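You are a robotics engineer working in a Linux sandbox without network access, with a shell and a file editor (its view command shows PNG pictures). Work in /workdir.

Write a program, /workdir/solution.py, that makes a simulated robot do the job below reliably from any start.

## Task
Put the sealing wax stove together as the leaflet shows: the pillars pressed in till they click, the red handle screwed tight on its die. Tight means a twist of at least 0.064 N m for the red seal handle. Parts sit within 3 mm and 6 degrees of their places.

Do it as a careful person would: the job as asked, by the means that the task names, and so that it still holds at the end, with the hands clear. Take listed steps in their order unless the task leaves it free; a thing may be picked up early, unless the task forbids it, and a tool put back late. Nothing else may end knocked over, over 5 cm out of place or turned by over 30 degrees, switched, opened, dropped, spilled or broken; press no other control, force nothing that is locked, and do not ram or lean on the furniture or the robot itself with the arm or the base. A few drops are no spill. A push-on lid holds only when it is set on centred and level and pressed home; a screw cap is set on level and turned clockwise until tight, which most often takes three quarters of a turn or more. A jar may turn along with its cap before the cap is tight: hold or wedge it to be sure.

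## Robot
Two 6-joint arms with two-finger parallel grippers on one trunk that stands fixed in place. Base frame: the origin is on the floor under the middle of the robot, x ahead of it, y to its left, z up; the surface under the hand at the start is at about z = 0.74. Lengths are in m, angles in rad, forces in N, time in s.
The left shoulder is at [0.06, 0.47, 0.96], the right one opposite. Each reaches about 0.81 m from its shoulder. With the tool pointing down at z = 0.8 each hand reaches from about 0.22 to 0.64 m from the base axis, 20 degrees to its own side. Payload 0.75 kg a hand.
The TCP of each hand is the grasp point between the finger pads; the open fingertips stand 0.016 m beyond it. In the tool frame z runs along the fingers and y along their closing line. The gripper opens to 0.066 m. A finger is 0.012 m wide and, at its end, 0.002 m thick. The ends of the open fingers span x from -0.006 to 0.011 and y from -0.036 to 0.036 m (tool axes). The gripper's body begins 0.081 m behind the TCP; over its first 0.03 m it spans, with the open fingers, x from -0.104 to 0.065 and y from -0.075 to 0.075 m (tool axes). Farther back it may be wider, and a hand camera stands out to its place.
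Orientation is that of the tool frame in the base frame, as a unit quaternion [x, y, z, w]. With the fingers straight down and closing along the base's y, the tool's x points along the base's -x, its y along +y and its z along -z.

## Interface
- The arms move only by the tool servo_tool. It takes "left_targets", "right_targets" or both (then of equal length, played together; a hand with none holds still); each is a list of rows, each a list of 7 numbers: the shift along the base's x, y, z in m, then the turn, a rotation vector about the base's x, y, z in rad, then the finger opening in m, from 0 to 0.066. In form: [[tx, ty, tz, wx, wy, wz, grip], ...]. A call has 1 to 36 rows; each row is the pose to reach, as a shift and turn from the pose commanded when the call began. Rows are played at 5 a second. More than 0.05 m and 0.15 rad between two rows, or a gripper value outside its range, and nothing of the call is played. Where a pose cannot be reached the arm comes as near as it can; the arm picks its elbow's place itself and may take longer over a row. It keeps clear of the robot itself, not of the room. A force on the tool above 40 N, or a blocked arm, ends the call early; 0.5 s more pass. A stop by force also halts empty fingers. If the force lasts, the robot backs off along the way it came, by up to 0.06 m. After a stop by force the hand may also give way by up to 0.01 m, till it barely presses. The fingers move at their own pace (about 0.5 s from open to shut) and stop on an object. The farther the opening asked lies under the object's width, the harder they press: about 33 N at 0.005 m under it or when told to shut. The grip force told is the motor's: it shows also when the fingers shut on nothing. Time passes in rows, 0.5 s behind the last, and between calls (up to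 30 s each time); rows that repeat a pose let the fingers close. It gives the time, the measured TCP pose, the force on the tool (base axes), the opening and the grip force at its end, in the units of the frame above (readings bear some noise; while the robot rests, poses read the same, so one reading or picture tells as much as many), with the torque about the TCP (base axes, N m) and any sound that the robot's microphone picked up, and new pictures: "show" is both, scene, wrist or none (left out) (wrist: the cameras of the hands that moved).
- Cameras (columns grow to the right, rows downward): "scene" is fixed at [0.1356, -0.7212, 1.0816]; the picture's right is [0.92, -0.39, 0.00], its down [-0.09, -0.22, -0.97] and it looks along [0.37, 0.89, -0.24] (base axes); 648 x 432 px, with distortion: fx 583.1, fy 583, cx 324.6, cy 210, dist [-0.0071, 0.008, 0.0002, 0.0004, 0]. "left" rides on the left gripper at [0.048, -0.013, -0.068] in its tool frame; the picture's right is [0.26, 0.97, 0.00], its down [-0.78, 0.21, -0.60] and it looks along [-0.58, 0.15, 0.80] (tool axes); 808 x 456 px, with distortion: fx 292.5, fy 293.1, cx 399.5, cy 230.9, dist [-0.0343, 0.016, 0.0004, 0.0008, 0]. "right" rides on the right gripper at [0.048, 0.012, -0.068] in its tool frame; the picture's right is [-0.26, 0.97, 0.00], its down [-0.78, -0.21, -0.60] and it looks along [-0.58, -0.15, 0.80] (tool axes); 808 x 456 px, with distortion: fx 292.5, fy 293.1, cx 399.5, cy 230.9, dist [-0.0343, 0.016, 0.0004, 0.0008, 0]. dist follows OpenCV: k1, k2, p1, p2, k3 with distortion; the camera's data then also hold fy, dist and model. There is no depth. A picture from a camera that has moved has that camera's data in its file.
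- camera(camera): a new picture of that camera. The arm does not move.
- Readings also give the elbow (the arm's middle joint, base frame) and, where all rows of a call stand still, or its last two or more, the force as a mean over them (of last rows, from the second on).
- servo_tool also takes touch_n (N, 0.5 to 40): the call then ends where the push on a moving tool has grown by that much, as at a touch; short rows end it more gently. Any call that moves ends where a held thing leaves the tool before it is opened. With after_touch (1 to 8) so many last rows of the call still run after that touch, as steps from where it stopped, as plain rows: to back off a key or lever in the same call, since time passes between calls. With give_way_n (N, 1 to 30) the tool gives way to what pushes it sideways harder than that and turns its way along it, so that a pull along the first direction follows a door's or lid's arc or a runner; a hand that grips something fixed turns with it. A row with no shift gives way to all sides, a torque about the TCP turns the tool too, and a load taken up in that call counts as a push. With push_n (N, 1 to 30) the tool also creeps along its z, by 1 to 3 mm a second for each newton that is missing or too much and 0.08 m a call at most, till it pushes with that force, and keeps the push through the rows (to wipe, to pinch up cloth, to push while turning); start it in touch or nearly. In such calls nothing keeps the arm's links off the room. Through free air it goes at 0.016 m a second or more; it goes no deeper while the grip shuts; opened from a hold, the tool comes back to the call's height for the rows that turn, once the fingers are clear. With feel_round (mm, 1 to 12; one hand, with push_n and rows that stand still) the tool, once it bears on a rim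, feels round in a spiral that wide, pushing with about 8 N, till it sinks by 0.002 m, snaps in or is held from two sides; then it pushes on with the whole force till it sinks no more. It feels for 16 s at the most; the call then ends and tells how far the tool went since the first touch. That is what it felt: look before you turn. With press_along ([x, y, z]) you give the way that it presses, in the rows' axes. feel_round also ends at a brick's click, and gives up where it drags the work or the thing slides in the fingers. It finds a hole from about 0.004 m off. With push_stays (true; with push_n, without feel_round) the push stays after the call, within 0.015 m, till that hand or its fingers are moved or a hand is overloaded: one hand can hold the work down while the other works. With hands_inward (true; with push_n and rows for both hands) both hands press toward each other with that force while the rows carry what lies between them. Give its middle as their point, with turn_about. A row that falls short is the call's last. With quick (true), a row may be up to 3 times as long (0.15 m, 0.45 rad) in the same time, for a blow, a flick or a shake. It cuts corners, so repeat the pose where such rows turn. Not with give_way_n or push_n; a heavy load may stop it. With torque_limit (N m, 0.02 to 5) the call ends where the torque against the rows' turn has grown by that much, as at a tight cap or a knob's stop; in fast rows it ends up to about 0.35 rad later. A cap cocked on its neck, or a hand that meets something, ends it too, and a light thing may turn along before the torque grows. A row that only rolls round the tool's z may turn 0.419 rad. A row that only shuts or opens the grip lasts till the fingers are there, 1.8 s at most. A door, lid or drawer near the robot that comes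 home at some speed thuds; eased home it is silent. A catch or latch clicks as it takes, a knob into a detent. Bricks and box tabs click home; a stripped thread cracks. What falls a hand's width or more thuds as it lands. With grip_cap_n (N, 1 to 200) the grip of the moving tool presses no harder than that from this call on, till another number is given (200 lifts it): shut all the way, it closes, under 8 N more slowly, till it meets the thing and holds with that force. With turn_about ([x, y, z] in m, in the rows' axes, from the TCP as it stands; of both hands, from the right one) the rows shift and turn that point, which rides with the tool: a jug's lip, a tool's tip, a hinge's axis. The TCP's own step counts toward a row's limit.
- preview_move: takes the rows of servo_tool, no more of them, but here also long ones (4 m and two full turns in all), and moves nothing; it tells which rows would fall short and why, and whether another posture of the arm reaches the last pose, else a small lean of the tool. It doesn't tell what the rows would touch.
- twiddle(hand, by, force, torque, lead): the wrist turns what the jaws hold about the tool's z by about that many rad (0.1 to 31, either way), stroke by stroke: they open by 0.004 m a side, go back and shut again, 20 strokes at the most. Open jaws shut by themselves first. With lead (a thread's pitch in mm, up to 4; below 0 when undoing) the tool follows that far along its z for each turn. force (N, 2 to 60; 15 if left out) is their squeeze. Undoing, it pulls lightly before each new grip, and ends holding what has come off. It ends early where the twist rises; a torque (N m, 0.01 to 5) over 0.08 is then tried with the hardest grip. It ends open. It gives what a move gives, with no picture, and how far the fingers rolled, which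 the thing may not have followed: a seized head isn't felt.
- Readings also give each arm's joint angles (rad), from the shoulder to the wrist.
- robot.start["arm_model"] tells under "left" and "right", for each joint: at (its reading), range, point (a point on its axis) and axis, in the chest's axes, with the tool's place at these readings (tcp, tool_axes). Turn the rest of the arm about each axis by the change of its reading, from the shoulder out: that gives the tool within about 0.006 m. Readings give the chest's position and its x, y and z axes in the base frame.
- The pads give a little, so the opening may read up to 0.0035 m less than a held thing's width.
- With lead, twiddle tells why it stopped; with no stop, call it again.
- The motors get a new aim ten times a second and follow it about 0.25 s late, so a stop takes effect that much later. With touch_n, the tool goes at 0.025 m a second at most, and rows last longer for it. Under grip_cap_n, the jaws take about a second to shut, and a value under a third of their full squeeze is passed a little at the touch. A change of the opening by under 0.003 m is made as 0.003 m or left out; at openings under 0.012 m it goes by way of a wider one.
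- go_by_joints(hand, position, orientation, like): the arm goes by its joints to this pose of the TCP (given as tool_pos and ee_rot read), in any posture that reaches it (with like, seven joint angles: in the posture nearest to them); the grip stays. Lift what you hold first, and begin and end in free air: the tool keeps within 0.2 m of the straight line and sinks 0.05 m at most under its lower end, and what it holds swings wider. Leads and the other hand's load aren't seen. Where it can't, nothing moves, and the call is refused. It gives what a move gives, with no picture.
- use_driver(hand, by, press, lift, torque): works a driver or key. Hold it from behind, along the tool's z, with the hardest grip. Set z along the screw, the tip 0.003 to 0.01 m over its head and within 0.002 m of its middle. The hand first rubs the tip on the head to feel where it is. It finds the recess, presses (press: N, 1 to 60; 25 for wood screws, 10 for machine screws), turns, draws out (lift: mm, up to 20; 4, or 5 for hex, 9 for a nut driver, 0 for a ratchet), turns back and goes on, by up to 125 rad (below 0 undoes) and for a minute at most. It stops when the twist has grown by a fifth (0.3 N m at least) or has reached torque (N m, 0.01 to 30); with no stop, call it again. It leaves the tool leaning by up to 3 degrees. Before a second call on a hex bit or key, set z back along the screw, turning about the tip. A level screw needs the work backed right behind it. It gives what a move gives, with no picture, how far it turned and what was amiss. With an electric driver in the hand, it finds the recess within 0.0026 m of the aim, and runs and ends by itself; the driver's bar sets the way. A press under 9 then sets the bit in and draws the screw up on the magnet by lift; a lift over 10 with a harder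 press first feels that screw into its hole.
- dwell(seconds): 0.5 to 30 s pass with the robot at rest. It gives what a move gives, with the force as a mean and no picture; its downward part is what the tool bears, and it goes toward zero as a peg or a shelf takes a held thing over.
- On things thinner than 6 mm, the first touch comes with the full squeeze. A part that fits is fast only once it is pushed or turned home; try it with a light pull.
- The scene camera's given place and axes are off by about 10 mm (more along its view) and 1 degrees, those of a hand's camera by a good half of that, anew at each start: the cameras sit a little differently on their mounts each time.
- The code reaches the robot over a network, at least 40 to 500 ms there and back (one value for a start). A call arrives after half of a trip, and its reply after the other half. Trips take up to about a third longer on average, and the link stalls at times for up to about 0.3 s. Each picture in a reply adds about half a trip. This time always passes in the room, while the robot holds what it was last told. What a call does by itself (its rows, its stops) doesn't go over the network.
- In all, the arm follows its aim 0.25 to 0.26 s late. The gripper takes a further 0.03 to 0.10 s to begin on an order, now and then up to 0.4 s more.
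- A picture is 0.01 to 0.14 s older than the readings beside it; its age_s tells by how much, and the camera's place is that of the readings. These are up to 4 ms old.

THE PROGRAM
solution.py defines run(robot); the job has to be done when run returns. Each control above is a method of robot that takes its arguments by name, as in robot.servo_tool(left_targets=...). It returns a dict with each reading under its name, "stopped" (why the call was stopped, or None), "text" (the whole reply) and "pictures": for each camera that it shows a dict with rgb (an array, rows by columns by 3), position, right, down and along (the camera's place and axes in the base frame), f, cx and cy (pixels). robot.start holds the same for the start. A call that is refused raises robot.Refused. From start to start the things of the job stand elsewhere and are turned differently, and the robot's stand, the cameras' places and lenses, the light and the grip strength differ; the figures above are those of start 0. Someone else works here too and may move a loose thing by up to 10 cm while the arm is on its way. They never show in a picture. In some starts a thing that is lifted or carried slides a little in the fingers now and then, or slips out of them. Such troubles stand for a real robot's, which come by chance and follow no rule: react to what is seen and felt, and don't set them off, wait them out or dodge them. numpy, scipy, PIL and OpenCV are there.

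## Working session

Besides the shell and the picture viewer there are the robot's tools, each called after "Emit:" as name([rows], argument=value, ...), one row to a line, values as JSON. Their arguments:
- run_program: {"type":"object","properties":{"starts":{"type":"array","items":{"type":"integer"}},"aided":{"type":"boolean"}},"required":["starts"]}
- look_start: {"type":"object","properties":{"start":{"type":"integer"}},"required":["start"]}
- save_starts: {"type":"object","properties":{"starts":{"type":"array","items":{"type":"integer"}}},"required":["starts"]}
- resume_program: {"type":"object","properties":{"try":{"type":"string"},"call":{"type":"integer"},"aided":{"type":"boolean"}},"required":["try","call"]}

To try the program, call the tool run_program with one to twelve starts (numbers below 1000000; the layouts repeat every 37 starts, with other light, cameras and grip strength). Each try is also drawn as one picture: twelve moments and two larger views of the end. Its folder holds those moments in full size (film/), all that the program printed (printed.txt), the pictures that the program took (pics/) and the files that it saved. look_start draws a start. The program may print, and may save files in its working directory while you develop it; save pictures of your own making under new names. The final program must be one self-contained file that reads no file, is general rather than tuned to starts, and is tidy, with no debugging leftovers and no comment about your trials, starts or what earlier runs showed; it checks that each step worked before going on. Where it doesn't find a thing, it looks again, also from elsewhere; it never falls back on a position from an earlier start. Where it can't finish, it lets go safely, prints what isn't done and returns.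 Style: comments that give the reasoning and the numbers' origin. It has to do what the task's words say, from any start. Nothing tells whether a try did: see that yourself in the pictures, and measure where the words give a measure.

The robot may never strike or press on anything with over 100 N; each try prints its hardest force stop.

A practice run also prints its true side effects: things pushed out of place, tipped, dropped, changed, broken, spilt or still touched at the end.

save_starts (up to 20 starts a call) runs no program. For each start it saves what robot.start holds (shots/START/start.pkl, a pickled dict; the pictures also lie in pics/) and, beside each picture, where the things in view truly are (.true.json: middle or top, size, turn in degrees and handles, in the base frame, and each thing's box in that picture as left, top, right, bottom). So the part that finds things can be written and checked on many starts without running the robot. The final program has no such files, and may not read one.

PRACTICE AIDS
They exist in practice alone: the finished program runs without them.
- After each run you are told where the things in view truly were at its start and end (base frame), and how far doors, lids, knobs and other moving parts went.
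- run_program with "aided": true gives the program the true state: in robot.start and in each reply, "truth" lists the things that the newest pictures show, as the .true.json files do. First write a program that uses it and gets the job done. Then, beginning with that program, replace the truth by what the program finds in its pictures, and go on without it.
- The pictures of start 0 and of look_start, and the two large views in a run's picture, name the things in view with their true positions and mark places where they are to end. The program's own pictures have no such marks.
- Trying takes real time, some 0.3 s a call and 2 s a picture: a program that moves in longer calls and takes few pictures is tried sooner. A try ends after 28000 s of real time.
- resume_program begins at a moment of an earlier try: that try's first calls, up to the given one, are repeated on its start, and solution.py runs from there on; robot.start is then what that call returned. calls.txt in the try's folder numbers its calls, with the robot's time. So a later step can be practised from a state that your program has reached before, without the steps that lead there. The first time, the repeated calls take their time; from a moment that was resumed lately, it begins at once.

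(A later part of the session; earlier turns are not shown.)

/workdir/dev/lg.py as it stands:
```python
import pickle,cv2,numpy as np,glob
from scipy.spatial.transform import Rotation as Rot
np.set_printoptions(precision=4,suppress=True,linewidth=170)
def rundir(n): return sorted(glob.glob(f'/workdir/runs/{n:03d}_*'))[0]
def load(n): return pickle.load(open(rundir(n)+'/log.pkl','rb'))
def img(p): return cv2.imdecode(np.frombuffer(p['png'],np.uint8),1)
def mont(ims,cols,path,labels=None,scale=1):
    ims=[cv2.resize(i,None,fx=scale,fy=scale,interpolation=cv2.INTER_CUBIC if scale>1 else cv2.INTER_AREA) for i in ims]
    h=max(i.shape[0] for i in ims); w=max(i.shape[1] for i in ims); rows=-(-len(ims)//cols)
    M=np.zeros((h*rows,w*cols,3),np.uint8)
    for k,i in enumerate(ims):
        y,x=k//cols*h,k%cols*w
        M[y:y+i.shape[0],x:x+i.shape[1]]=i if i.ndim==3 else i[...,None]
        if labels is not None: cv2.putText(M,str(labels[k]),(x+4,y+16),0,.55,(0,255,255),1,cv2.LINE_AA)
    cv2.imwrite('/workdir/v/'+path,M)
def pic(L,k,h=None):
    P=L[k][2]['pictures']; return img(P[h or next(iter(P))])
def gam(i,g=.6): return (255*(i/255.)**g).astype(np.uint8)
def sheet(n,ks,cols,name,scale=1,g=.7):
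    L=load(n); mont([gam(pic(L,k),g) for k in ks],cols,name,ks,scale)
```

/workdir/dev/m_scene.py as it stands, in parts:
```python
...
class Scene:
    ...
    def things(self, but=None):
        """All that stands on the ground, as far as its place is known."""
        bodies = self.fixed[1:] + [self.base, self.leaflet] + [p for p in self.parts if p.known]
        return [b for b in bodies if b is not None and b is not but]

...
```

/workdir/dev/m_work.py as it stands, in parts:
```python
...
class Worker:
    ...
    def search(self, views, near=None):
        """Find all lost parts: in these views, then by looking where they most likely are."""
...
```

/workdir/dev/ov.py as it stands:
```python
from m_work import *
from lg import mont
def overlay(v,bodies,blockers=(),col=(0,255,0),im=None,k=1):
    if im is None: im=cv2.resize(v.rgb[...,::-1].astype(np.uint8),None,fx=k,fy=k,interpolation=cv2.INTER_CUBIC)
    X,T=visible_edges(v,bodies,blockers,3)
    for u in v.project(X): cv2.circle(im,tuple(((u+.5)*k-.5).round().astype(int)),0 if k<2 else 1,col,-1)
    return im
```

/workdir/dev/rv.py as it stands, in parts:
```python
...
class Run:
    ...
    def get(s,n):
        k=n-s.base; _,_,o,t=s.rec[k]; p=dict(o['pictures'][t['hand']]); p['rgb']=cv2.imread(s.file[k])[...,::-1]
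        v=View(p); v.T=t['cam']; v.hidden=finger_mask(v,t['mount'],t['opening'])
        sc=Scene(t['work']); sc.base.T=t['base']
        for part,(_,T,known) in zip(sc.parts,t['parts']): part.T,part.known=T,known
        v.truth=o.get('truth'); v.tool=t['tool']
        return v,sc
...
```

```bash
cd /workdir/dev && grep -n "def mont" -A8 lg.py; cat > z1.py <<'EOF'
from rv import *
import sys
name,pn,calls=sys.argv[1],sys.argv[2],[int(a) for a in sys.argv[3:]]
R=Run(name); ims=[]
for n in calls:
    v,sc=R.get(n); p=[p for p in sc.parts if p.name.startswith(pn.rstrip('0123'))][int(pn[-1]) if pn[-1].isdigit() else 0]
    im=overlay(v,[p,sc.base],sc.things(p),k=1); cv2.putText(im,str(n),(5,25),0,.8,(0,255,255),2); ims.append(im[:, 84:724])
while len(ims)%2: ims.append(ims[0]*0)
cv2.imwrite('/workdir/v/a.png',np.vstack([np.hstack(ims[i:i+2]) for i in range(0,len(ims),2)]))
EOF
python z1.py 018_start19 spoon 190 192 194 196
```

```text
7:def mont(ims,cols,path,labels=None,scale=1):
8-    ims=[cv2.resize(i,None,fx=scale,fy=scale,interpolation=cv2.INTER_CUBIC if scale>1 else cv2.INTER_AREA) for i in ims]
9-    h=max(i.shape[0] for i in ims); w=max(i.shape[1] for i in ims); rows=-(-len(ims)//cols)
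10-    M=np.zeros((h*rows,w*cols,3),np.uint8)
11-    for k,i in enumerate(ims):
12-        y,x=k//cols*h,k%cols*w
13-        M[y:y+i.shape[0],x:x+i.shape[1]]=i if i.ndim==3 else i[...,None]
14-        if labels is not None: cv2.putText(M,str(labels[k]),(x+4,y+16),0,.55,(0,255,255),1,cv2.LINE_AA)
15-    cv2.imwrite('/workdir/v/'+path,M)
```

View /workdir/v/a.png

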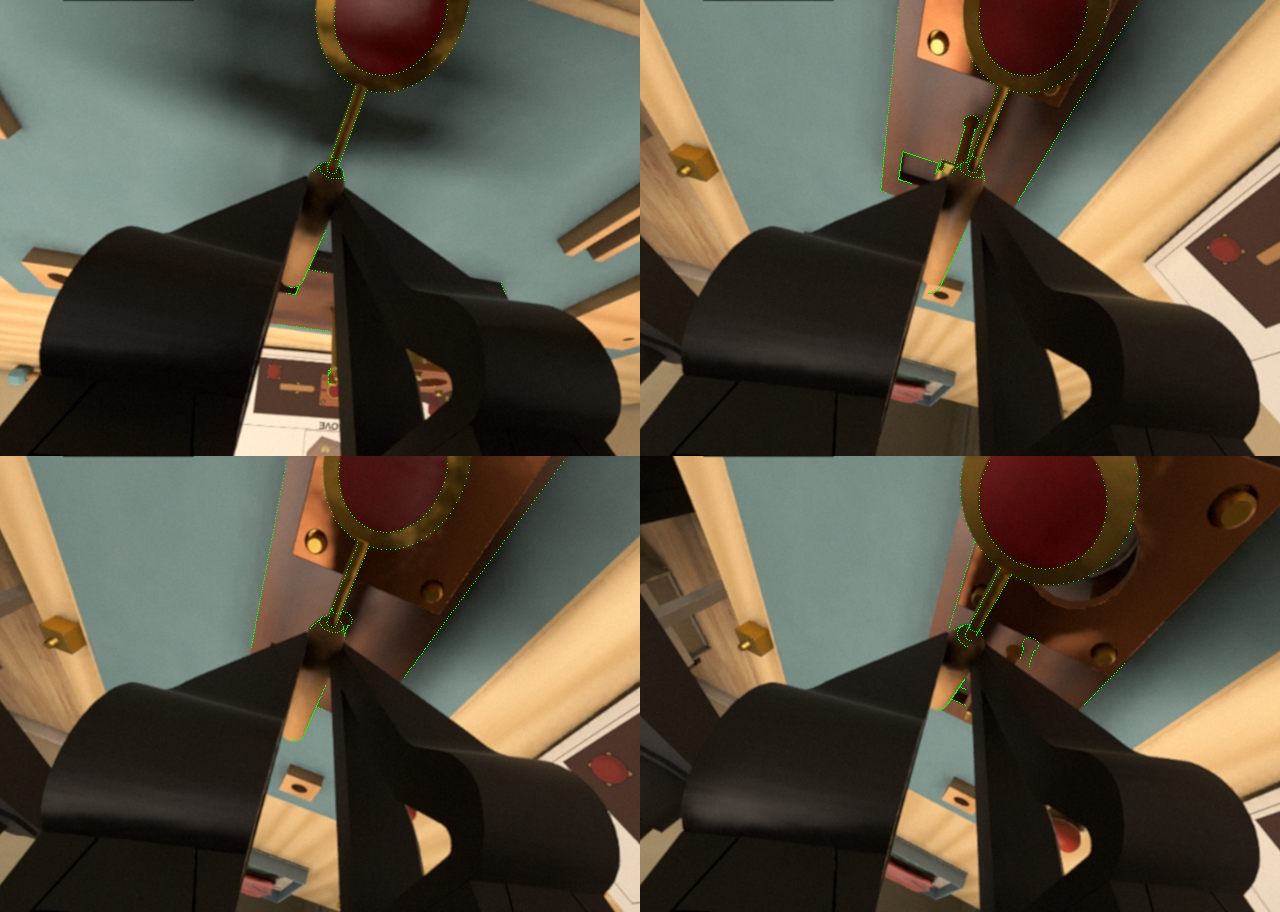

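```bash
cd /workdir/dev && cat m_kin.py | sed -n 1,159p
```

```text
from m_fit import *
# ------------------------------------------------------------ the arm's build
# Six joints, all right-handed: waist (z), shoulder (y), elbow (y), forearm (z),
# wrist (y), roll (z).  At zero the arm points straight up.

def turn_about(axis, a):
    """Rotations about a coordinate axis, by one angle or by an array of them."""
    i, j = (axis + 1) % 3, (axis + 2) % 3
    R = np.zeros(np.shape(a) + (3, 3))
    R[..., axis, axis] = 1
    R[..., i, i] = R[..., j, j] = np.cos(a)
    R[..., j, i] = np.sin(a)
    R[..., i, j] = -R[..., j, i]
    return R


def turn_y(a):
    return turn_about(1, a)


def turn_z(a):
    return turn_about(2, a)


def leaning(heading, lean, roll=0.0):
    """Tool axes with the fingers leaning from straight down towards the heading."""
    return turn_z(heading) @ turn_y(np.pi - lean) @ turn_z(roll)


class Chain:
    """Forward and inverse kinematics of one arm, in the robot's base frame."""

    def __init__(self, model, chest):
        point = np.array(model["point"], float)
        self.shoulder = point[1] + chest
        upper = point[3] - point[1]
        self.upper = norm(upper)
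        self.fore = norm(point[5] - point[3])
        self.hand = norm(model["tcp"] - point[5])
        # The upper arm is cranked: its line leans ahead of the shoulder's reading.
        ahead = np.cross(unit(model["axis"][1]), EZ)
        self.crank = np.arctan2(upper @ ahead, upper[2]) - model["at"][1]
        self.limits = np.array(model["range"], float)[[0, 1, 3, 4, 5, 6]]
        # One arm is the other's mirror image: it counts its z joints the other way.
        mirror = np.sign(model["axis"][0][2])
        self.signs = np.array([mirror, 1, 1, mirror, 1, mirror])

    def frames(self, q):
        """The tool's pose, and each joint's axis and a point on it."""
        waist = turn_z(q[0])
        elbow = self.shoulder + waist @ turn_y(q[1] + self.crank)[:, 2] * self.upper
        fore = waist @ turn_y(q[1] + q[2])
        wrist = elbow + fore[:, 2] * self.fore
        rolled = fore @ turn_z(q[3])
        R = rolled @ turn_y(q[4]) @ turn_z(q[5])
        axes = np.array([EZ, waist[:, 1], waist[:, 1], fore[:, 2], rolled[:, 1], R[:, 2]])
        points = np.array([self.shoulder, self.shoulder, elbow, wrist, wrist, wrist])
        return pose(wrist + R[:, 2] * self.hand, R), axes, points

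    def forward(self, q):
        return self.frames(q)[0]

    def jacobian(self, q):
        T, axes, points = self.frames(q)
        return np.vstack([np.cross(axes, T[:3, 3] - points).T, axes.T])

    def to_wrist(self, T):
        return T[..., :3, 3] - T[..., :3, 2] * self.hand - self.shoulder

    def inverse(self, T, like=None):
        """Joint angles for tool poses, elbow up; a far wrist is drawn in to full stretch."""
        x, y, z = np.moveaxis(self.to_wrist(T), -1, 0)
        a, b = self.upper, self.fore
        bend = np.arccos(np.clip((x * x + y * y + z * z - a * a - b * b) / (2 * a * b), -1, 1))
        lift = np.arctan2(b * np.sin(bend), a + b * np.cos(bend))
        q1, q2, q3 = np.arctan2(y, x), np.arctan2(np.hypot(x, y), z) - lift - self.crank, bend + self.crank
        R = (turn_z(q1) @ turn_y(q2 + q3)).swapaxes(-1, -2) @ T[..., :3, :3]
        q4, q5 = np.arctan2(R[..., 1, 2], R[..., 0, 2]), np.arccos(np.clip(R[..., 2, 2], -1, 1))
        q6 = np.arctan2(R[..., 2, 1], -R[..., 2, 0])
        # The wrist has two postures for each pose; take the one nearer to `like`.
        flip = np.abs(wrap(q4 - (0.0 if like is None else like[3]))) > np.pi / 2
        return np.stack([q1, q2, q3, wrap(q4 + np.pi * flip), q5 * (1 - 2 * flip), wrap(q6 + np.pi * flip)], -1)

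    def strain(self, q):
        """How awkward these postures are for fine work; infinite beyond the joints' range."""
        spare = np.minimum(q - self.limits[:, 0], self.limits[:, 1] - q) - (0, 0.03, 0.05, 0, 0.1, 0.15)
        bend = q[..., 2] - self.crank
        # A stretched arm steers coarsely, and a straight wrist can't steer sideways.
        cost = (np.clip(0.8 - bend, 0, None) / 0.4) ** 2 + 0.15 * q[..., 3] ** 2 + 0.05 * q[..., 5] ** 2
        cost += (0.2 + np.sin(q[..., 3]) ** 2) * 2 * np.exp(-(q[..., 4] / 0.25) ** 2)
        return np.where((spare.min(-1) > 0) & (bend > 0.3), cost, np.inf)

    def levers(self, q):
        """Gravity's pull on each joint, as a share of its pull on the stretched arm."""
        T, axes, points = self.frames(q)
        # Rough shares of the arm's weight: at the elbow, the wrist and mid-hand.
        weights = ((0.40, points[2], 2), (0.35, points[3], 3), (0.25, (points[3] + T[:3, 3]) / 2, 6))
        torque = np.zeros(6)
        for share, place, joints in weights:
            torque[:joints] += share * (np.cross(place - points[:joints], -EZ) * axes[:joints]).sum(1)
        return torque / np.array([1, 0.5, 0.2, 0.025, 0.025, 1])


class PoseError:
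    """A Kalman filter for how far the hand truly lies from where it is read.

    The error is a sum of: an offset at each joint; a shift and turn fixed in the
    room; one fixed in the hand; bending and play under gravity; and a rest that
    is forgotten as the arm moves on.  The sigmas follow the robot's data sheet
    (some millimetres and 2 to 6 degrees in all).
    """

    SIGMA = np.r_[[0.008] * 3, [0.035] * 3, [0.006] * 3, [0.004] * 3, [0.001] * 3, [0.006] * 3,
                  [0.008] * 2, [0.02] * 2, [0.012] * 2]
    REST = np.array([0.0015, 0.0012, 0.0012, 0.007, 0.004, 0.007])

    def __init__(self, chain, q):
        self.chain, self.q = chain, q
        self.state = np.zeros(len(self.SIGMA) + 6)
        self.cov = np.diag(np.r_[self.SIGMA, self.REST] ** 2)

    def allow_turn(self, pivot, sigma):
        """Allow for the whole room being thought turned about an upright axis through this point."""
        way = np.zeros(len(self.state))
        way[0], way[6:9] = 1, np.cross(EZ, self.chain.shoulder - pivot)
        self.cov += sigma ** 2 * np.outer(way, way)

    def kept(self, q):
        return np.exp(-norm(q - self.q) / 0.5)

    def design(self, q):
        J, R, lever = self.chain.jacobian(q), self.chain.forward(q)[:3, :3], self.chain.levers(q)
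        return np.hstack([J, np.eye(6), np.kron(np.eye(2), R), J[:, 1:5] * lever[1:5],
                          J[:, 3:5] * np.tanh(lever[3:5] / 0.1), J])

    def at(self, q):
        """The error at these joint angles, as a change of pose about the TCP."""
        state = self.state.copy()
        state[-6:] *= self.kept(q)
        return self.design(q) @ state

    def advance(self, q):
        """Follow the arm to q; returns the covariance of the error there."""
        keep = np.r_[np.ones(len(self.SIGMA)), np.full(6, 0.97 * self.kept(q))]
        self.state = keep * self.state
        self.cov = np.outer(keep, keep) * self.cov
        self.cov[-6:, -6:] += np.diag((1 - keep[-6:] ** 2) * self.REST ** 2)
        self.q = q
        H = self.design(q)
        return H @ self.cov @ H.T + spread(0.2, 0.08)

    def correct(self, seen, info):
        """Take in a picture: `seen` is the fitted error, with this filter as its prior."""
        H = self.design(self.q)
        prior = H @ self.cov @ H.T + spread(0.2, 0.08)
        gain = self.cov @ H.T @ np.linalg.inv(prior)
        after = np.linalg.inv(np.linalg.inv(prior) + info)
        self.state = self.state + gain @ (seen - H @ self.state)
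        self.cov = self.cov - gain @ (prior - after) @ gain.T
```

```bash
cd /workdir/runs && grep -h "held" 01[5-8]_*/log.txt | python3 -c "
import sys,re
n=0
for l in sys.stdin:
    m=re.search(r'held (\d+)/([\d.]+) slid \[([^\]]*)\]',l)
    if not m: continue
    n+=1
    v=[float(a) for a in m.group(3).split()]
    if max(map(abs,v[:3]))>2.5 or max(map(abs,v[3:]))>5 or float(m.group(2))<0.55: print(l.strip()[:150])
print(n)"
```

```text
159    held 740/0.53 slid [ 0.  -0.   0.  -0.2 -0.2  0.1] miss [ 1.7  3.7 34. ] 0.2 true [-0. 55. 99.] t0 y-89.0
180    held 228/0.57 slid [ 1.1  1.1 -3.8 -0.4  1.9  1.2] miss [-138.4 -362.2  -14.5] 152.7 true [-120. -275.   48.] t8 y64.0
183    held 233/0.52 slid [-0.1 -0.1  0.7  0.4 -0.1 -0.8] miss [-1.1  0.  32.7] 1.3 true [-1. 11. 99.] t4 y-88.0
185    held 229/0.46 slid [-0.1 -0.1 -1.  -2.7 -0.3  3.4] miss [-2.6 -1.7 12.8] 4.6 true [-3.  9. 78.] t5 y-89.0
187    held 240/0.41 slid [-0.3  0.3  0.4 -1.3 -1.3  0.4] miss [-0.2  0.2  7.6] 2.0 true [-0. 11. 72.] t4 y-89.0
189    held 180/0.64 slid [ 3.2 -0.6  0.3 -0.3  7.2  1.5] miss [ 5.1 -5.3 -0.5] 7.0 true [ 2.  9. 72.] t10 y-89.0
193    held 193/0.53 slid [ 0.  -0.1  0.6 -0.3 -0.6  0.3] miss [-0.8  0.5  3. ] 0.9 true [-3. 13. 72.] t12 y-86.0
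216    held 316/0.39 slid [ 0.  0. -0.  0.  0.  0.] miss [-9.2  1.8 41.5] 27.4 true [ -4.   9. 108.] t18 y-91.0
218    held 313/0.50 slid [ 0.5  0.1  0.4 -8.3  4.3  5.2] miss [ 3.1  3.8 34.3] 10.8 true [ 1.  9. 98.] t11 y-89.0
220    held 315/0.49 slid [-0.  -0.   0.2 -1.1 -0.1  0.5] miss [ 0.9  1.8 15.3] 1.3 true [-0.  8. 83.] t0 y-90.0
222    held 318/0.46 slid [-0.2  0.1  1.7 -1.5 -0.7  0.7] miss [ 0.  -0.8  3.1] 1.6 true [-1.  6. 73.] t1 y-90.0
301    held 88/0.67 slid [-1.9 -0.6  1.1  0.9  0.4  7.1] miss [ -19.1 -189.5   26.8] 88.3 true [ -74. -268.   53.] t88 y111.0
311    held 103/0.80 slid [-0.  -0.2 -0.6  0.4 -6.6  2.1] miss [ 1.2 -5.7 15.8] 5.7 true [-25. -70.  73.] t6 y-72.0
319    held 233/0.63 slid [ -0.9  -0.    0.3  -0.2 -13.1  -2.7] miss [ 0.1 -0.5 16. ] 11.9 true [-28. -62.  72.] t13 y-66.0
356    held 108/0.48 slid [  0.5   0.4  -3.4  -0.1 -12.1  -1.3] miss [-10.8   2.7  17.1] 11.3 true [-29. -67.  74.] t14 y-178.0
358    held 213/0.69 slid [ -0.7   0.2  -0.5  -0.  -13.5  -1.3] miss [-3.7  0.3 14.8] 12.6 true [-20. -69.  71.] t14 y-177.0
360    held 225/0.65 slid [-0.3 -0.4  0.8 -0.1 -8.8  0.1] miss [ 1.4 -0.6 14.1] 7.8 true [-17. -69.  72.] t9 y-177.0
189    held 319/0.50 slid [-1.   0.4  1.2 -0.6  1.6 -0.4] miss [-204.3 -188.5  -17.2] 51.2 true [-169. -168.   46.] t6 y-40.0
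191    held 315/0.49 slid [-0.1  0.1  0.1  0.8 -0.1 -0.5] miss [ 0.8  2.8 33.2] 0.7 true [ -0.   8. 101.] t2 y-90.0
193    held 319/0.50 slid [ 0.1 -0.2 -0.4 -0.6 -0.2  0.3] miss [ 2.6  1.3 10.9] 0.7 true [ 1.  7. 79.] t1 y-91.0
195    held 319/0.48 slid [-0.1  0.   0.   0.3 -0.1 -0.2] miss [0.8 0.3 4. ] 0.5 true [-0.  6. 73.] t2 y-90.0
209    held 180/0.54 slid [ 0.1 -0.1 -0.3 -0.6  1.3  0.5] miss [-86.2   0.5  36.7] 41.1 true [-111.  -69.   58.] t1 y50.0
211    held 176/0.53 slid [ 0.  -0.  -0.4 -0.1  2.4 -0.1] miss [-0.   0.7 32. ] 2.6 true [-25. -68.  53.] t1 y1.0
213    held 183/0.51 slid [ 0.3  0.1 -0.2  1.1 -4.2 -0.2] miss [-0.3 -0.1 14.2] 4.3 true [-26. -69.  35.] t2 y1.0
215    held 183/0.52 slid [-0.2 -0.2  0.3  0.3  0.8 -0. ] miss [ 1.2  2.  12.1] 0.6 true [-24. -67.  33.] t2 y1.0
217    held 132/0.49 slid [ 0.2  0.3 -0.4 -1.2  0.  -0.2] miss [-0.5 -0.8  5.6] 1.2 true [-26. -70.  27.] t2 y0.0
30    held 112/0.71 slid [ -2.7   0.5   3.    0.1 -10.4  -0.1] miss [-207.8  204.1   30.2] 32.5 true [-216.  255.   48.] t22 y-39.0
114    held 131/0.67 slid [-0.   0.1 -0.1 -0.   5.3  0.1] miss [-2.   1.4  8.2] 4.8 true [-21.  30.  48.] t5 y90.0
38    held 76/0.79 slid [ 0.2  0.  -0.3  1.4 -7.5 -0.1] miss [ 0.3 -0.4  3.3] 7.8 true [-1. 51. 21.] t7 y60.0
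37    held 124/0.72 slid [ 1.7 -0.1  4.  -0.2 -0.7  0.6] miss [-5.6 -0.4 25.7] 0.2 true [-6. 50. 43.] t1 y102.0
30    held 110/0.81 slid [ 0.3 -0.1 -3.2 -0.3  8.5  2. ] miss [-2.9  2.1  9.8] 8.3 true [-2. 51. 27.] t8 y-125.0
215    held 191/0.53 slid [-0.1 -0.1 -0.4 -0.8  1.2 -0.1] miss [-1.2 -2.6 32.1] 1.4 true [-28. -72.  54.] t0 y91.0
107    held 94/0.51 slid [-0.8  0.1  0.3 -0.  -1.   0.1] miss [-0.5 -0.8 13.1] 0.8 true [-23.  29.  53.] t0 y60.0
205    held 299/0.82 slid [-1.3  0.2 -1.4  5.3  0.2 -2.4] miss [  24.3 -254.   -13.5] 99.6 true [  71. -195.   46.] t10 y9.0
184    held 350/0.58 slid [-0.4  0.  -0.3 -6.   0.   1.4] miss [ -43.8 -349.2  -11. ] 108.8 true [ -85. -286.   52.] t12 y162.0
166    held 291/0.66 slid [ 0.8 -0.  -1.7  6.  -0.5  0.4] miss [ -74.2 -221.7  -11.4] 37.1 true [ -93. -214.   49.] t20 y-119.0
81    held 158/0.75 slid [ 0.2  0.1 -0.5 -0.1  6.2  0.2] miss [-0.6  0.6  6.8] 5.7 true [23. 70. 46.] t6 y90.0
104    held 161/0.80 slid [ 8.7 -0.2 23.5  0.3 -0.8 -1. ] miss [ 10.5 241.4   7.4] 1.0 true [-12. 270.  46.] t1 y90.0
190    held 266/0.63 slid [ 0.5  0.3  1.3 -6.1 -6.4  2.4] miss [-198.3 -117.3  -21.4] 89.1 true [-154.  -69.   45.] t12 y-1.0
192    held 257/0.44 slid [-0.2 -0.2  0.2 -4.3 -3.9  1.9] miss [ 3.5  0.2 30.9] 6.4 true [  3.   7. 101.] t18 y-89.0
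194    held 265/0.55 slid [ 0.2 -0.1  1.5 -7.7  3.2  0.1] miss [-6.   6.7 18.9] 8.5 true [-7. 13. 81.] t13 y-88.0
196    held 328/0.69 slid [-1.3 -0.2 -0.6 -2.7 20.   0.9] miss [-21.1  18.7  36.4] 20.1 true [-19.  21.  73.] t19 y-96.0
198    held 429/0.53 slid [ 0.2 -0.4  0.7  0.5 24.   0.1] miss [10.1  3.  15.4] 28.0 true [12.  2. 64.] t22 y-98.0
201    held 252/0.29 slid [ 0.  0. -0.  0.  0.  0.] miss [ 0.5 -3.9 -1.8] 0.9 true [18. -4. 62.] t20 y-88.0
203    held 341/0.17 slid [ 0.  0. -0.  0.  0.  0.] miss [-2.2 -2.3 -0.1] 0.8 true [15. -2. 63.] t20 y-88.0
189    held 300/0.64 slid [ 0.   0.8  1.2  6.3  0.4 -6. ] miss [-103.1  -43.4  -15.1] 10.6 true [-99. -39.  47.] t9 y-86.0
880
```

```bash
cd /workdir/runs; grep -E "TROUBLE" 018_start{0,11,8,18}/log.txt; f(){ awk -v a=$2 -v b=$3 '$1>=a && $1<=b' 018_start$1/log.txt | sed -E 's/ q \[.*//; s/ +/ /g' | cut -c1-150; }; n=$(grep TROUBLE 018_start0/log.txt | awk '{print $1}'); f 0 $((n-24)) $n; echo; n=$(grep TROUBLE 018_start11/log.txt | awk '{print $1}'); f 11 $((n-12)) $((n+6))
```

```text
018_start0/log.txt:114 TROUBLE a pillar didn't click
018_start11/log.txt:230 TROUBLE the base is not to be found
018_start8/log.txt:255 TROUBLE the spoon can't be got hold of
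018_start18/log.txt:30 TROUBLE the tea light has slid too far in the fingers
91 !! snap None 
93 grip l t152 off [-0. -0.3 0.1 -0.2 0.1 -0. ] F [2.8, -2.1, 1.5] g18.4
94 move l t153 off [ 1.3 -0.5 -0.3 -0. -0.1 0.1] F [15.2, -9.6, -3.8] g18.4
94 --- STEP pillar t 153.3
94 PLAN pillar left 0.0 direct lean 15 side 0 spare 9
95 move l t156 off [ 1.6 0.1 0.1 -0.2 -0.1 0.3] F [4.4, -1.7, -0.5] g29.4
96 look 131/0.96 inn [-0.2 -0.4 -0.1 -0. 0. -0. ] base 116/0.82 [ 0.3 -0.4 -0.2 0.3]
96 sight pillar True 119/0.68 moved [ 0.6 0.1 -1.3 0.1 0.8 -0. ] at [ -9. 270. 32.] t1 true [-10. 270. 33.] t0 y90.0
97 move l t158 off [-0.1 1.1 -0.6 0.2 0.3 0.1] F [-3.2, 1.7, -2.4] g29.4
98 look 133/0.94 inn [-0.3 -0. -0.2 -0. 0. 0. ] base 10/0.99 [ 0.3 -0.4 -0.2 0.3]
98 sight pillar True 170/0.69 moved [ 0.3 0. 0.5 0.1 -0.3 -0. ] at [ -9. 270. 32.] t0 true [-10. 270. 33.] t0 y90.0
99 move l t161 off [ 0.5 -0.3 0.7 -0.2 -0.1 0. ] F [5.3, -2.5, -1.2] g29.4
100 look 145/0.96 inn [ 0. 0.1 -0.2 0. -0. -0. ] base 0/0.00 [ 0.3 -0.4 -0.2 0.3]
100 sight pillar True 239/0.70 moved [-0.8 0. 0.8 -0.2 -0.2 0. ] at [-10. 270. 33.] t0 true [-10. 270. 33.] t0 y90.0
101 grip l t163 off [ 0. 0.9 -0.3 0.2 -0. 0. ] F [3.5, -0.5, -0.2] g10.5
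102 move l t164 off [-0.7 0. -1. -0. 0.4 -0. ] F [-1.1, 0.1, -8.2] g10.5
103 look 148/0.93 inn [ 0.3 -0. 0.3 0.1 -0.1 0. ] base 95/0.87 [ 0.6 -1. -0.5 0.3]
103 held 94/0.79 slid [ 0. 0.3 0.6 0.1 -0.2 -0.1] miss [ 11.9 243.3 33. ] 0.5 true [-10. 271. 72.] t0 y90.0
104 move l t168 off [-1.6 -0.5 -1. 0.2 0.2 -0.1] F [3.1, -2.1, -2.4] g10.5
105 look 7/0.58 inn [ 0. 0. 0. -0. 0. -0.] base 451/0.78 [-0.4 0.5 0. 0.2]
105 held 96/0.74 slid [ 0.4 -0.1 -0.6 -0.2 -0.3 0.2] miss [-1.2 -1.3 31.7] 0.3 true [-23. 28. 72.] t0 y60.0
106 move l t171 off [-1.2 0.1 -0.1 0.1 0.2 -0.3] F [-6.0, 5.6, -3.0] g10.5
107 look 0/0.00 inn [ 0. 0. 0. -0. 0. -0.] base 386/0.78 [-0.2 0.6 -0.3 0.1]
107 held 94/0.51 slid [-0.8 0.1 0.3 -0. -1. 0.1] miss [-0.5 -0.8 13.1] 0.8 true [-23. 29. 53.] t0 y60.0
108 move l t175 off [ 0.4 0.2 0.9 -0.2 -0.2 -0. ] F [-1.0, -0.3, -2.6] g10.5
109 look 0/0.00 inn [ 0. 0. 0. -0. 0. -0.] base 327/0.80 [-0.2 0.9 -0.1 0.3]
109 held 81/0.70 slid [ 0.4 -0.1 -0. 0.3 1. -0.3] miss [-0.3 0.1 4.2] 0.9 true [-22. 29. 44.] t1 y60.0
110 move l t177 off [ 0.1 -0.3 -0.9 -0.1 0.1 -0.1] F [7.6, -4.8, -1.9] g10.5
111 grip l t179 off [ 0.1 -0.1 0. -0. -0.1 0. ] F [5.3, -3.2, 0.6] g22.4
112 move l t181 off [-0.8 0.3 0.8 -0. -0. -0. ] F [-3.3, 2.5, -1.6] g22.4
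113 look 8/0.53 inn [ 0. 0. 0. -0. 0. -0.] base 436/0.80 [-0.2 0.7 0.1 0.2]
113 sight pillar True 179/0.67 moved [-1. 0.9 3.8 -0.3 -0.4 -0. ] at [-22. 31. 44.] t0 miss [-0.8 0.9 3.7] 0.5 true [-22. 30. 41.] t0 y60.0
114 move l t183 off [-0.1 -0.6 -0.1 -0.1 -0.1 -0.1] F [11.8, -9.9, -4.5] g22.4
114 TROUBLE a pillar didn't click
114 --- recover

218 look 55/0.96 inn [-0.1 -0. 0. 0. -0. -0.1] base 78/0.88 [-0.6 0.8 0.4 0.1]
218 sight handle True 267/0.69 moved [-0.3 0.4 -0.5 -1. -0.1 0. ] at [-108. -35. 12.] t80 true [-108. -35. 12.] t82 y-14.0
219 grip l t336 off [ 0.4 0.2 0.1 0.1 -0.1 0. ] F [-3.3, 3.5, 0.0] g26.5
220 move l t338 off [-0.4 -0.9 -1. -0. 0.2 -0.2] F [-1.3, 0.4, -7.6] g26.5
221 look 136/0.89 inn [-0.1 0.2 -0.2 0. 0. 0.1] base 294/0.92 [-0.4 0.6 -0.2 0.1]
221 held 222/0.69 slid [ 0.5 -0.1 -1. -0. -1. 0.4] miss [-80.9 0.4 20.2] 79.5 true [-108. -35. 51.] t83 y-14.0
223 move l t348 off [-1.2 -0.9 -0.1 0.1 0.1 0.1] F [-10.9, 6.3, -0.8] g26.5
224 look 186/0.88 inn [ 0.7 -0.2 -0.6 -0.1 -0.2 0.1] base 27/0.98 [-0.4 0.6 -0.2 0.1]
224 held 222/0.75 slid [-0.1 -0. 0.2 -0. 0.3 0.1] miss [-0.4 -1.1 33.3] 0.4 true [-26. -71. 93.] t3 y104.0
225 move l t350 off [ 0.6 -1.4 -0.6 -0.1 -0.1 0.2] F [1.9, -1.5, -2.0] g26.5
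226 look 156/0.90 inn [ 0.1 0.6 -0.1 0. 0. -0.1] base 0/0.00 [-0.4 0.6 -0.2 0.1]
226 held 219/0.75 slid [-0.6 0. 0.9 0. 1.5 -0.1] miss [-19.6 20.7 94.2] 1.8 true [-46. -50. 154.] t3 y104.0
227 move l t353 off [-0. -1. 0.8 -0.1 -0.1 -0.1] F [0.5, -1.0, -0.4] g26.5
228 look 84/0.92 inn [ 0.1 -0. 0.1 -0. 0. 0. ] base 0/0.00 [-0.4 0.6 -0.2 0.1]
228 held 219/0.74 slid [ 0. -0. -0. -0. -0. 0.1] miss [-39.4 41.9 153.7] 1.8 true [-65. -29. 213.] t3 y104.0
229 move l t356 off [ 0.1 -0.4 0.6 -0. -0.1 -0.1] F [3.6, -1.9, -1.3] g26.5
230 look 19/0.97 inn [-0. -0. 0. -0. 0. -0.] base 0/0.00 [-0.4 0.6 -0.2 0.1]
230 held 221/0.75 slid [-0. -0. 0.1 -0. 0.1 0.1] miss [-59. 63.6 209.7] 1.9 true [-85. -7. 269.] t3 y104.0
230 TROUBLE the base is not to be found
230 --- recover
231 move l t358 off [ 0.6 -0.3 0.7 -0.1 -0.2 0.2] F [-0.1, -0.8, -6.5] g26.5
232 look 1/0.96 inn [-0. -0. 0. -0. 0. -0.] base 0/0.00 [-0.4 0.6 -0.2 0.1]
232 held 221/0.75 slid [ 0.2 -0.1 -0.4 -0. -0.5 0.1] miss [-58.2 63.2 250.4] 1.6 true [-84. -7. 310.] t3 y104.0
233 move l t364 off [ 0.3 -0.8 -0.5 0.1 0.1 -0. ] F [1.0, 0.0, -3.0] g26.5
234 look 153/0.98 inn [ 0.1 -0.1 -0.2 0. -0. 0. ] base 0/0.00 [-0.4 0.6 -0.2 0.1]
234 held 220/0.83 slid [-0.1 0.1 -0. 0.1 0.3 -0.2] miss [-158. 360.6 2.3] 84.2 true [-154. 274. 31.] t86 y-127.0
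235 move l t367 off [ 0. -0.6 1.2 0. 0. 0.1] F [2.1, -1.3, 2.0] g26.5
236 grip l t369 off [ 0.6 -0.4 -0.4 -0.2 -0.2 0. ] F [1.8, -1.0, 0.4] g38.4
```

```bash
cd /workdir/runs && f(){ awk -v a=$2 -v b=$3 '$1>=a && $1<=b' 018_start$1/log.txt | grep -vE "^[0-9]+ (look|move)" | sed -E 's/ q \[.*//; s/ +/ /g' | cut -c1-150; }; f 8 160 275; echo; f 18 14 62
```

```text
160 !! None None OUT OF REACH
161 sight spoon True 409/0.69 moved [ 0.1 -0.4 -2.2 2.5 -2.5 0.3] at [-104. -232. 11.] t0 true [-104. -231. 11.] t0 y102.0
163 sight spoon True 490/0.66 moved [-0.1 1.4 0.5 0.4 0.1 -0.2] at [-104. -231. 12.] t0 true [-104. -231. 11.] t0 y102.0
165 sight spoon True 481/0.70 moved [ 0.2 -0.2 0.1 -0.1 0.1 0. ] at [-104. -231. 12.] t0 true [-104. -231. 11.] t0 y102.0
167 sight spoon True 477/0.68 moved [-0.1 -0. -0.1 0. 0.4 -0. ] at [-104. -231. 12.] t0 true [-104. -231. 11.] t0 y102.0
169 sight spoon True 487/0.69 moved [ 0. 0.2 0.2 0. -0.2 -0. ] at [-104. -230. 12.] t0 true [-104. -231. 11.] t0 y102.0
171 PLAN spoon right 2.2 direct lean 45 side -5 spare 9
172 !! None None OUT OF REACH
173 sight spoon True 417/0.67 moved [ 0. -0.8 -0.3 -0.1 -0.4 0.2] at [-104. -231. 11.] t0 true [-104. -231. 11.] t0 y102.0
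175 sight spoon True 436/0.70 moved [ 0. 0.8 0.2 0.2 0.2 -0.1] at [-104. -231. 12.] t0 true [-104. -231. 11.] t0 y102.0
177 sight spoon True 449/0.73 moved [-0.1 -0.2 0.1 -0.3 0.3 -0.1] at [-104. -231. 12.] t0 true [-104. -231. 11.] t0 y102.0
179 sight spoon True 452/0.71 moved [ 0. 0.4 0.2 0.1 0.1 -0.1] at [-104. -230. 12.] t0 true [-104. -231. 11.] t0 y102.0
181 sight spoon True 448/0.71 moved [-0.1 0.1 -0.1 0. 0.1 -0. ] at [-104. -230. 12.] t0 true [-104. -231. 11.] t0 y102.0
183 PLAN spoon right 2.3 direct lean 45 side -5 spare 9
184 !! None None OUT OF REACH
185 sight spoon True 417/0.68 moved [ 0.1 -1.1 -0.3 -0.1 -0.5 0.2] at [-104. -231. 11.] t0 true [-104. -231. 11.] t0 y102.0
187 sight spoon True 442/0.67 moved [ 0.1 0.8 0.1 0.3 0. -0.1] at [-104. -231. 12.] t0 true [-104. -231. 11.] t0 y102.0
189 sight spoon True 453/0.70 moved [-0.1 -0.1 -0. -0.1 0.5 -0. ] at [-104. -231. 12.] t0 true [-104. -231. 11.] t0 y102.0
191 sight spoon True 453/0.69 moved [-0. -0.1 0.2 -0.1 -0.1 -0. ] at [-104. -231. 12.] t0 true [-104. -231. 11.] t0 y102.0
193 sight spoon True 451/0.71 moved [ 0. 0.1 -0. 0.1 0.2 0. ] at [-104. -231. 12.] t0 true [-104. -231. 11.] t0 y102.0
195 PLAN spoon right 2.2 direct lean 45 side -5 spare 9
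196 !! None None OUT OF REACH
197 sight spoon True 416/0.68 moved [ 0. -0.7 -0.3 -0.1 -0.5 0.2] at [-104. -231. 11.] t0 true [-104. -231. 11.] t0 y102.0
199 sight spoon True 438/0.68 moved [ 0. 0.8 0.2 0.3 0. -0.2] at [-104. -230. 12.] t0 true [-104. -231. 11.] t0 y102.0
201 sight spoon True 449/0.70 moved [-0. 0.1 0.1 -0.1 0.1 -0.1] at [-104. -230. 12.] t0 true [-104. -231. 11.] t0 y102.0
203 sight spoon True 450/0.69 moved [-0. -0.2 0.1 -0.1 0.1 -0. ] at [-104. -231. 12.] t0 true [-104. -231. 11.] t0 y102.0
205 sight spoon True 444/0.71 moved [-0. 0.1 -0. 0. 0.2 0. ] at [-104. -230. 12.] t0 true [-104. -231. 11.] t0 y102.0
207 PLAN spoon right 2.3 direct lean 45 side -5 spare 9
208 !! None None OUT OF REACH
209 sight spoon True 420/0.68 moved [ 0.1 -0.8 -0.3 0. -0.7 0.2] at [-104. -231. 11.] t0 true [-104. -231. 11.] t0 y102.0
211 sight spoon True 431/0.71 moved [-0. 0.8 0.2 0.1 0.2 -0.1] at [-104. -231. 12.] t0 true [-104. -231. 11.] t0 y102.0
213 sight spoon True 442/0.71 moved [-0.1 0. -0. -0.1 0.8 -0.1] at [-104. -230. 12.] t1 true [-104. -231. 11.] t0 y102.0
215 sight spoon True 446/0.73 moved [ 0.1 0.2 0.1 0. -0.5 -0. ] at [-104. -230. 12.] t0 true [-104. -231. 11.] t0 y102.0
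217 sight spoon True 444/0.70 moved [-0. 0.2 0.1 -0. 0.1 -0.1] at [-104. -230. 12.] t0 true [-104. -231. 11.] t0 y102.0
219 PLAN spoon right 2.3 direct lean 45 side -5 spare 9
220 !! None None OUT OF REACH
221 sight spoon True 430/0.66 moved [ 0. -0.9 -0.3 -0. -0.4 0.3] at [-104. -231. 12.] t0 true [-104. -231. 11.] t0 y102.0
223 sight spoon True 447/0.67 moved [ 0. 0.6 0.2 0.1 0.3 -0.1] at [-104. -230. 12.] t0 true [-104. -231. 11.] t0 y102.0
225 sight spoon True 456/0.71 moved [-0. -0.3 0. -0.2 0.1 -0. ] at [-104. -231. 12.] t0 true [-104. -231. 11.] t0 y102.0
227 sight spoon True 454/0.71 moved [-0. 0.1 0.2 -0.1 0.2 0. ] at [-104. -230. 12.] t0 true [-104. -231. 11.] t0 y102.0
229 sight spoon True 450/0.72 moved [-0.1 -0.1 0.1 0.1 -0.2 -0.1] at [-104. -231. 12.] t0 true [-104. -231. 11.] t0 y102.0
231 PLAN spoon right 2.2 direct lean 45 side -5 spare 9
232 !! None None OUT OF REACH
233 sight spoon True 406/0.69 moved [ 0.2 -0.8 -0.6 -0. -0.5 0.3] at [-104. -231. 11.] t0 true [-104. -231. 11.] t0 y102.0
235 sight spoon True 440/0.69 moved [-0. 0.9 0.3 0.1 0.1 -0.2] at [-104. -230. 12.] t0 true [-104. -231. 11.] t0 y102.0
237 sight spoon True 450/0.72 moved [-0.1 0.2 0.1 -0. 0.3 -0.1] at [-104. -230. 12.] t0 true [-104. -231. 11.] t0 y102.0
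239 sight spoon True 444/0.72 moved [ 0. -0.1 -0.2 0. 0.2 -0. ] at [-104. -230. 12.] t1 true [-104. -231. 11.] t0 y102.0
241 sight spoon True 449/0.72 moved [ 0. 0. 0.1 0. -0.4 -0. ] at [-104. -230. 12.] t0 true [-104. -231. 11.] t0 y102.0
243 PLAN spoon right 2.3 direct lean 45 side -5 spare 9
244 !! None None OUT OF REACH
245 sight spoon True 415/0.69 moved [ 0. -0.9 -0.3 -0.1 -0.3 0.3] at [-104. -231. 11.] t0 true [-104. -231. 11.] t0 y102.0
247 sight spoon True 447/0.68 moved [ 0. 0.8 0.3 0.2 -0. -0.1] at [-104. -230. 12.] t0 true [-104. -231. 11.] t0 y102.0
249 sight spoon True 464/0.68 moved [-0. -0.2 0. -0.2 0.4 -0.1] at [-104. -231. 12.] t0 true [-104. -231. 11.] t0 y102.0
251 sight spoon True 456/0.72 moved [-0. 0.3 0.1 0.1 0.1 -0. ] at [-104. -230. 12.] t0 true [-104. -231. 11.] t0 y102.0
253 sight spoon True 447/0.71 moved [-0.1 0.1 -0.1 0. -0. -0.1] at [-104. -230. 12.] t0 true [-104. -231. 11.] t0 y102.0
255 TROUBLE the spoon can't be got hold of
255 --- recover
256 grip r t286 off [ 0.1 0.1 0.2 0. -0.1 -0. ] F [-4.3, -8.4, -1.0] g42.0
257 --- inspect
262 sight hob True 371/0.76 moved [ 1. -0.1 -0.5 0.2 -0.2 0.1] at [ 1. 51. 64.] t0 miss [ 1.1 -0.3 -0.6] 0.3 true [ 1. 50. 65.] t0 y-90.0
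262 --- STEP spoon t 296.3
262 PLAN spoon right 2.2 direct lean 45 side -5 spare 9
264 !! None None OUT OF REACH
265 sight spoon True 375/0.70 moved [ 0.4 -2.5 -0.9 -0.4 -0.5 0.4] at [-104. -233. 10.] t0 true [-104. -231. 11.] t0 y102.0
267 sight spoon True 441/0.71 moved [-0.2 2.2 0.9 0.4 0.1 -0.2] at [-104. -231. 12.] t0 true [-104. -231. 11.] t0 y102.0
269 sight spoon True 445/0.69 moved [-0.1 0.3 0.2 -0.1 0.8 -0.1] at [-104. -230. 12.] t1 true [-104. -231. 11.] t0 y102.0
271 sight spoon True 441/0.72 moved [ 0.1 0.1 0. 0.1 -0.5 -0.1] at [-104. -230. 12.] t0 true [-104. -231. 11.] t0 y102.0
273 sight spoon True 439/0.71 moved [-0. 0.1 -0. 0. -0.2 -0.1] at [-104. -230. 12.] t0 true [-104. -231. 11.] t0 y102.0
274 grip r t314 off [-0.1 0.2 0.4 0. 0. 0. ] F [-2.2, -2.9, 0.5] g10.6

15 sight tea light True 171/0.65 moved [-0.6 1.2 3.5 -0. -0.5 -0. ] at [-151. -12. 12.] t1 true [-151. -12. 10.] t0 y-52.0
17 sight tea light True 184/0.66 moved [ 0.1 0.3 0.1 -0.1 0.2 0. ] at [-151. -12. 12.] t1 true [-151. -12. 10.] t0 y-52.0
18 grip l t29 off [ 0.1 1.8 -1.4 0.4 -0.2 0.4] F [-0.7, 1.4, 1.5] g36.8
20 held 110/0.73 slid [-0.4 0.1 0.4 0.1 -0. -0.1] miss [-149.1 -63.1 36.4] 0.2 true [-149. -13. 54.] t0 y-52.0
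22 held 110/0.76 slid [ 0. -0. -0. 0.1 -0.1 -0. ] miss [ 1.5 0.9 34.7] 0.5 true [ 1. 51. 52.] t1 y-41.0
24 held 110/0.91 slid [ 0.1 -0. -0.2 0. -0.1 -0. ] miss [ 0.6 1.7 13. ] 0.1 true [ 1. 52. 30.] t0 y-42.0
26 held 79/0.92 slid [-0. 0. -1. -2.9 -1.4 1.6] miss [ 1.7 0.9 10. ] 3.7 true [ 1. 51. 27.] t4 y-41.0
28 held 105/0.91 slid [ 0. -0.1 -0.8 1.7 -0.5 -0.8] miss [-0.7 -3.2 10.7] 2.0 true [-1. 47. 28.] t2 y-39.0
30 held 104/0.93 slid [ 0.1 0. -0.6 -1.3 0.8 0.7] miss [ 1.5 1.9 10.7] 1.6 true [ 1. 52. 28.] t2 y-40.0
30 TROUBLE the tea light has slid too far in the fingers
30 --- recover
32 held 104/0.73 slid [-0. -0. 0.1 -0.1 0. 0. ] miss [ 1.1 1. 53.1] 1.5 true [ 1. 51. 71.] t2 y-40.0
34 held 104/0.85 slid [-0.1 0.1 0.4 0.1 0.3 -0.1] miss [ 52.3 106.6 8.3] 0.7 true [ 52. 157. 26.] t0 y-24.0
36 grip l t68 off [ 1.6 -1.5 0.3 -0.3 -0.4 -0.4] F [1.9, -0.8, 0.0] g49.9
38 sight tea light True 163/0.64 moved [-0.1 -1.5 -0. -0. 1. 0. ] at [ 55. 154. 13.] t1 true [ 56. 155. 10.] t0 y-24.0
38 --- inspect
40 --- STEP tea light t 71.6
40 PLAN tea light left 0.2 direct lean 10 side -0 spare 9
42 sight tea light True 151/0.64 moved [ 0.4 -0.1 -0.2 -0.1 -0.9 0. ] at [ 56. 154. 13.] t0 true [ 56. 155. 10.] t0 y-24.0
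44 sight tea light True 170/0.65 moved [ 0.4 0.3 -0.2 0.2 0.2 -0. ] at [ 56. 154. 13.] t0 true [ 56. 155. 10.] t0 y-24.0
46 sight tea light True 182/0.79 moved [ 0. 0.1 -0.1 -0.2 -0. 0. ] at [ 56. 155. 12.] t0 true [ 56. 155. 10.] t0 y-24.0
47 grip l t81 off [ 0.3 -0.7 0.4 -0. -0.1 -0.1] F [2.8, -1.8, -0.4] g36.8
49 held 122/0.81 slid [-0.2 0.1 0.6 0.3 0.2 -0.2] miss [ 57.7 105.3 36.7] 0.2 true [ 58. 155. 54.] t0 y-24.0
51 held 122/0.77 slid [ 0.1 -0. -0.4 -0.1 -0.2 0.1] miss [-1.5 -1.6 35.2] 0.5 true [-1. 49. 53.] t1 y-39.0
53 held 122/0.83 slid [-0. -0. -0. 0.1 -0. -0.1] miss [-0.3 -1.6 15.3] 0.2 true [-0. 49. 33.] t0 y-39.0
55 held 72/0.86 slid [ 0. 0.1 -0.1 -0.2 -0.1 0.1] miss [-0. -0.1 3.4] 0.3 true [-0. 50. 21.] t0 y-39.0
56 grip l t91 off [-0.2 -0.3 1.7 -0.1 0.2 -0. ] F [-7.6, 7.0, -1.7] g47.7
58 sight tea light True 110/0.80 moved [-0.2 -0.7 1.5 -0.4 -0. 0. ] at [-0. 50. 20.] t0 miss [-0.8 -0.3 1.1] 0.3 true [-1. 50. 18.] t0 y-39.0
58 --- STEP pillar t 92.5
58 PLAN pillar left 0.0 direct lean 20 side 0 spare 9
60 sight pillar True 147/0.88 moved [ 0. 0. 0.4 -0.1 0. -0. ] at [-10. 210. 33.] t0 true [-10. 210. 33.] t0 y90.0
62 sight pillar True 216/0.91 moved [-0. 0. 0. -0.1 -0. 0. ] at [-10. 210. 33.] t0 true [-10. 210. 33.] t0 y90.0
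```

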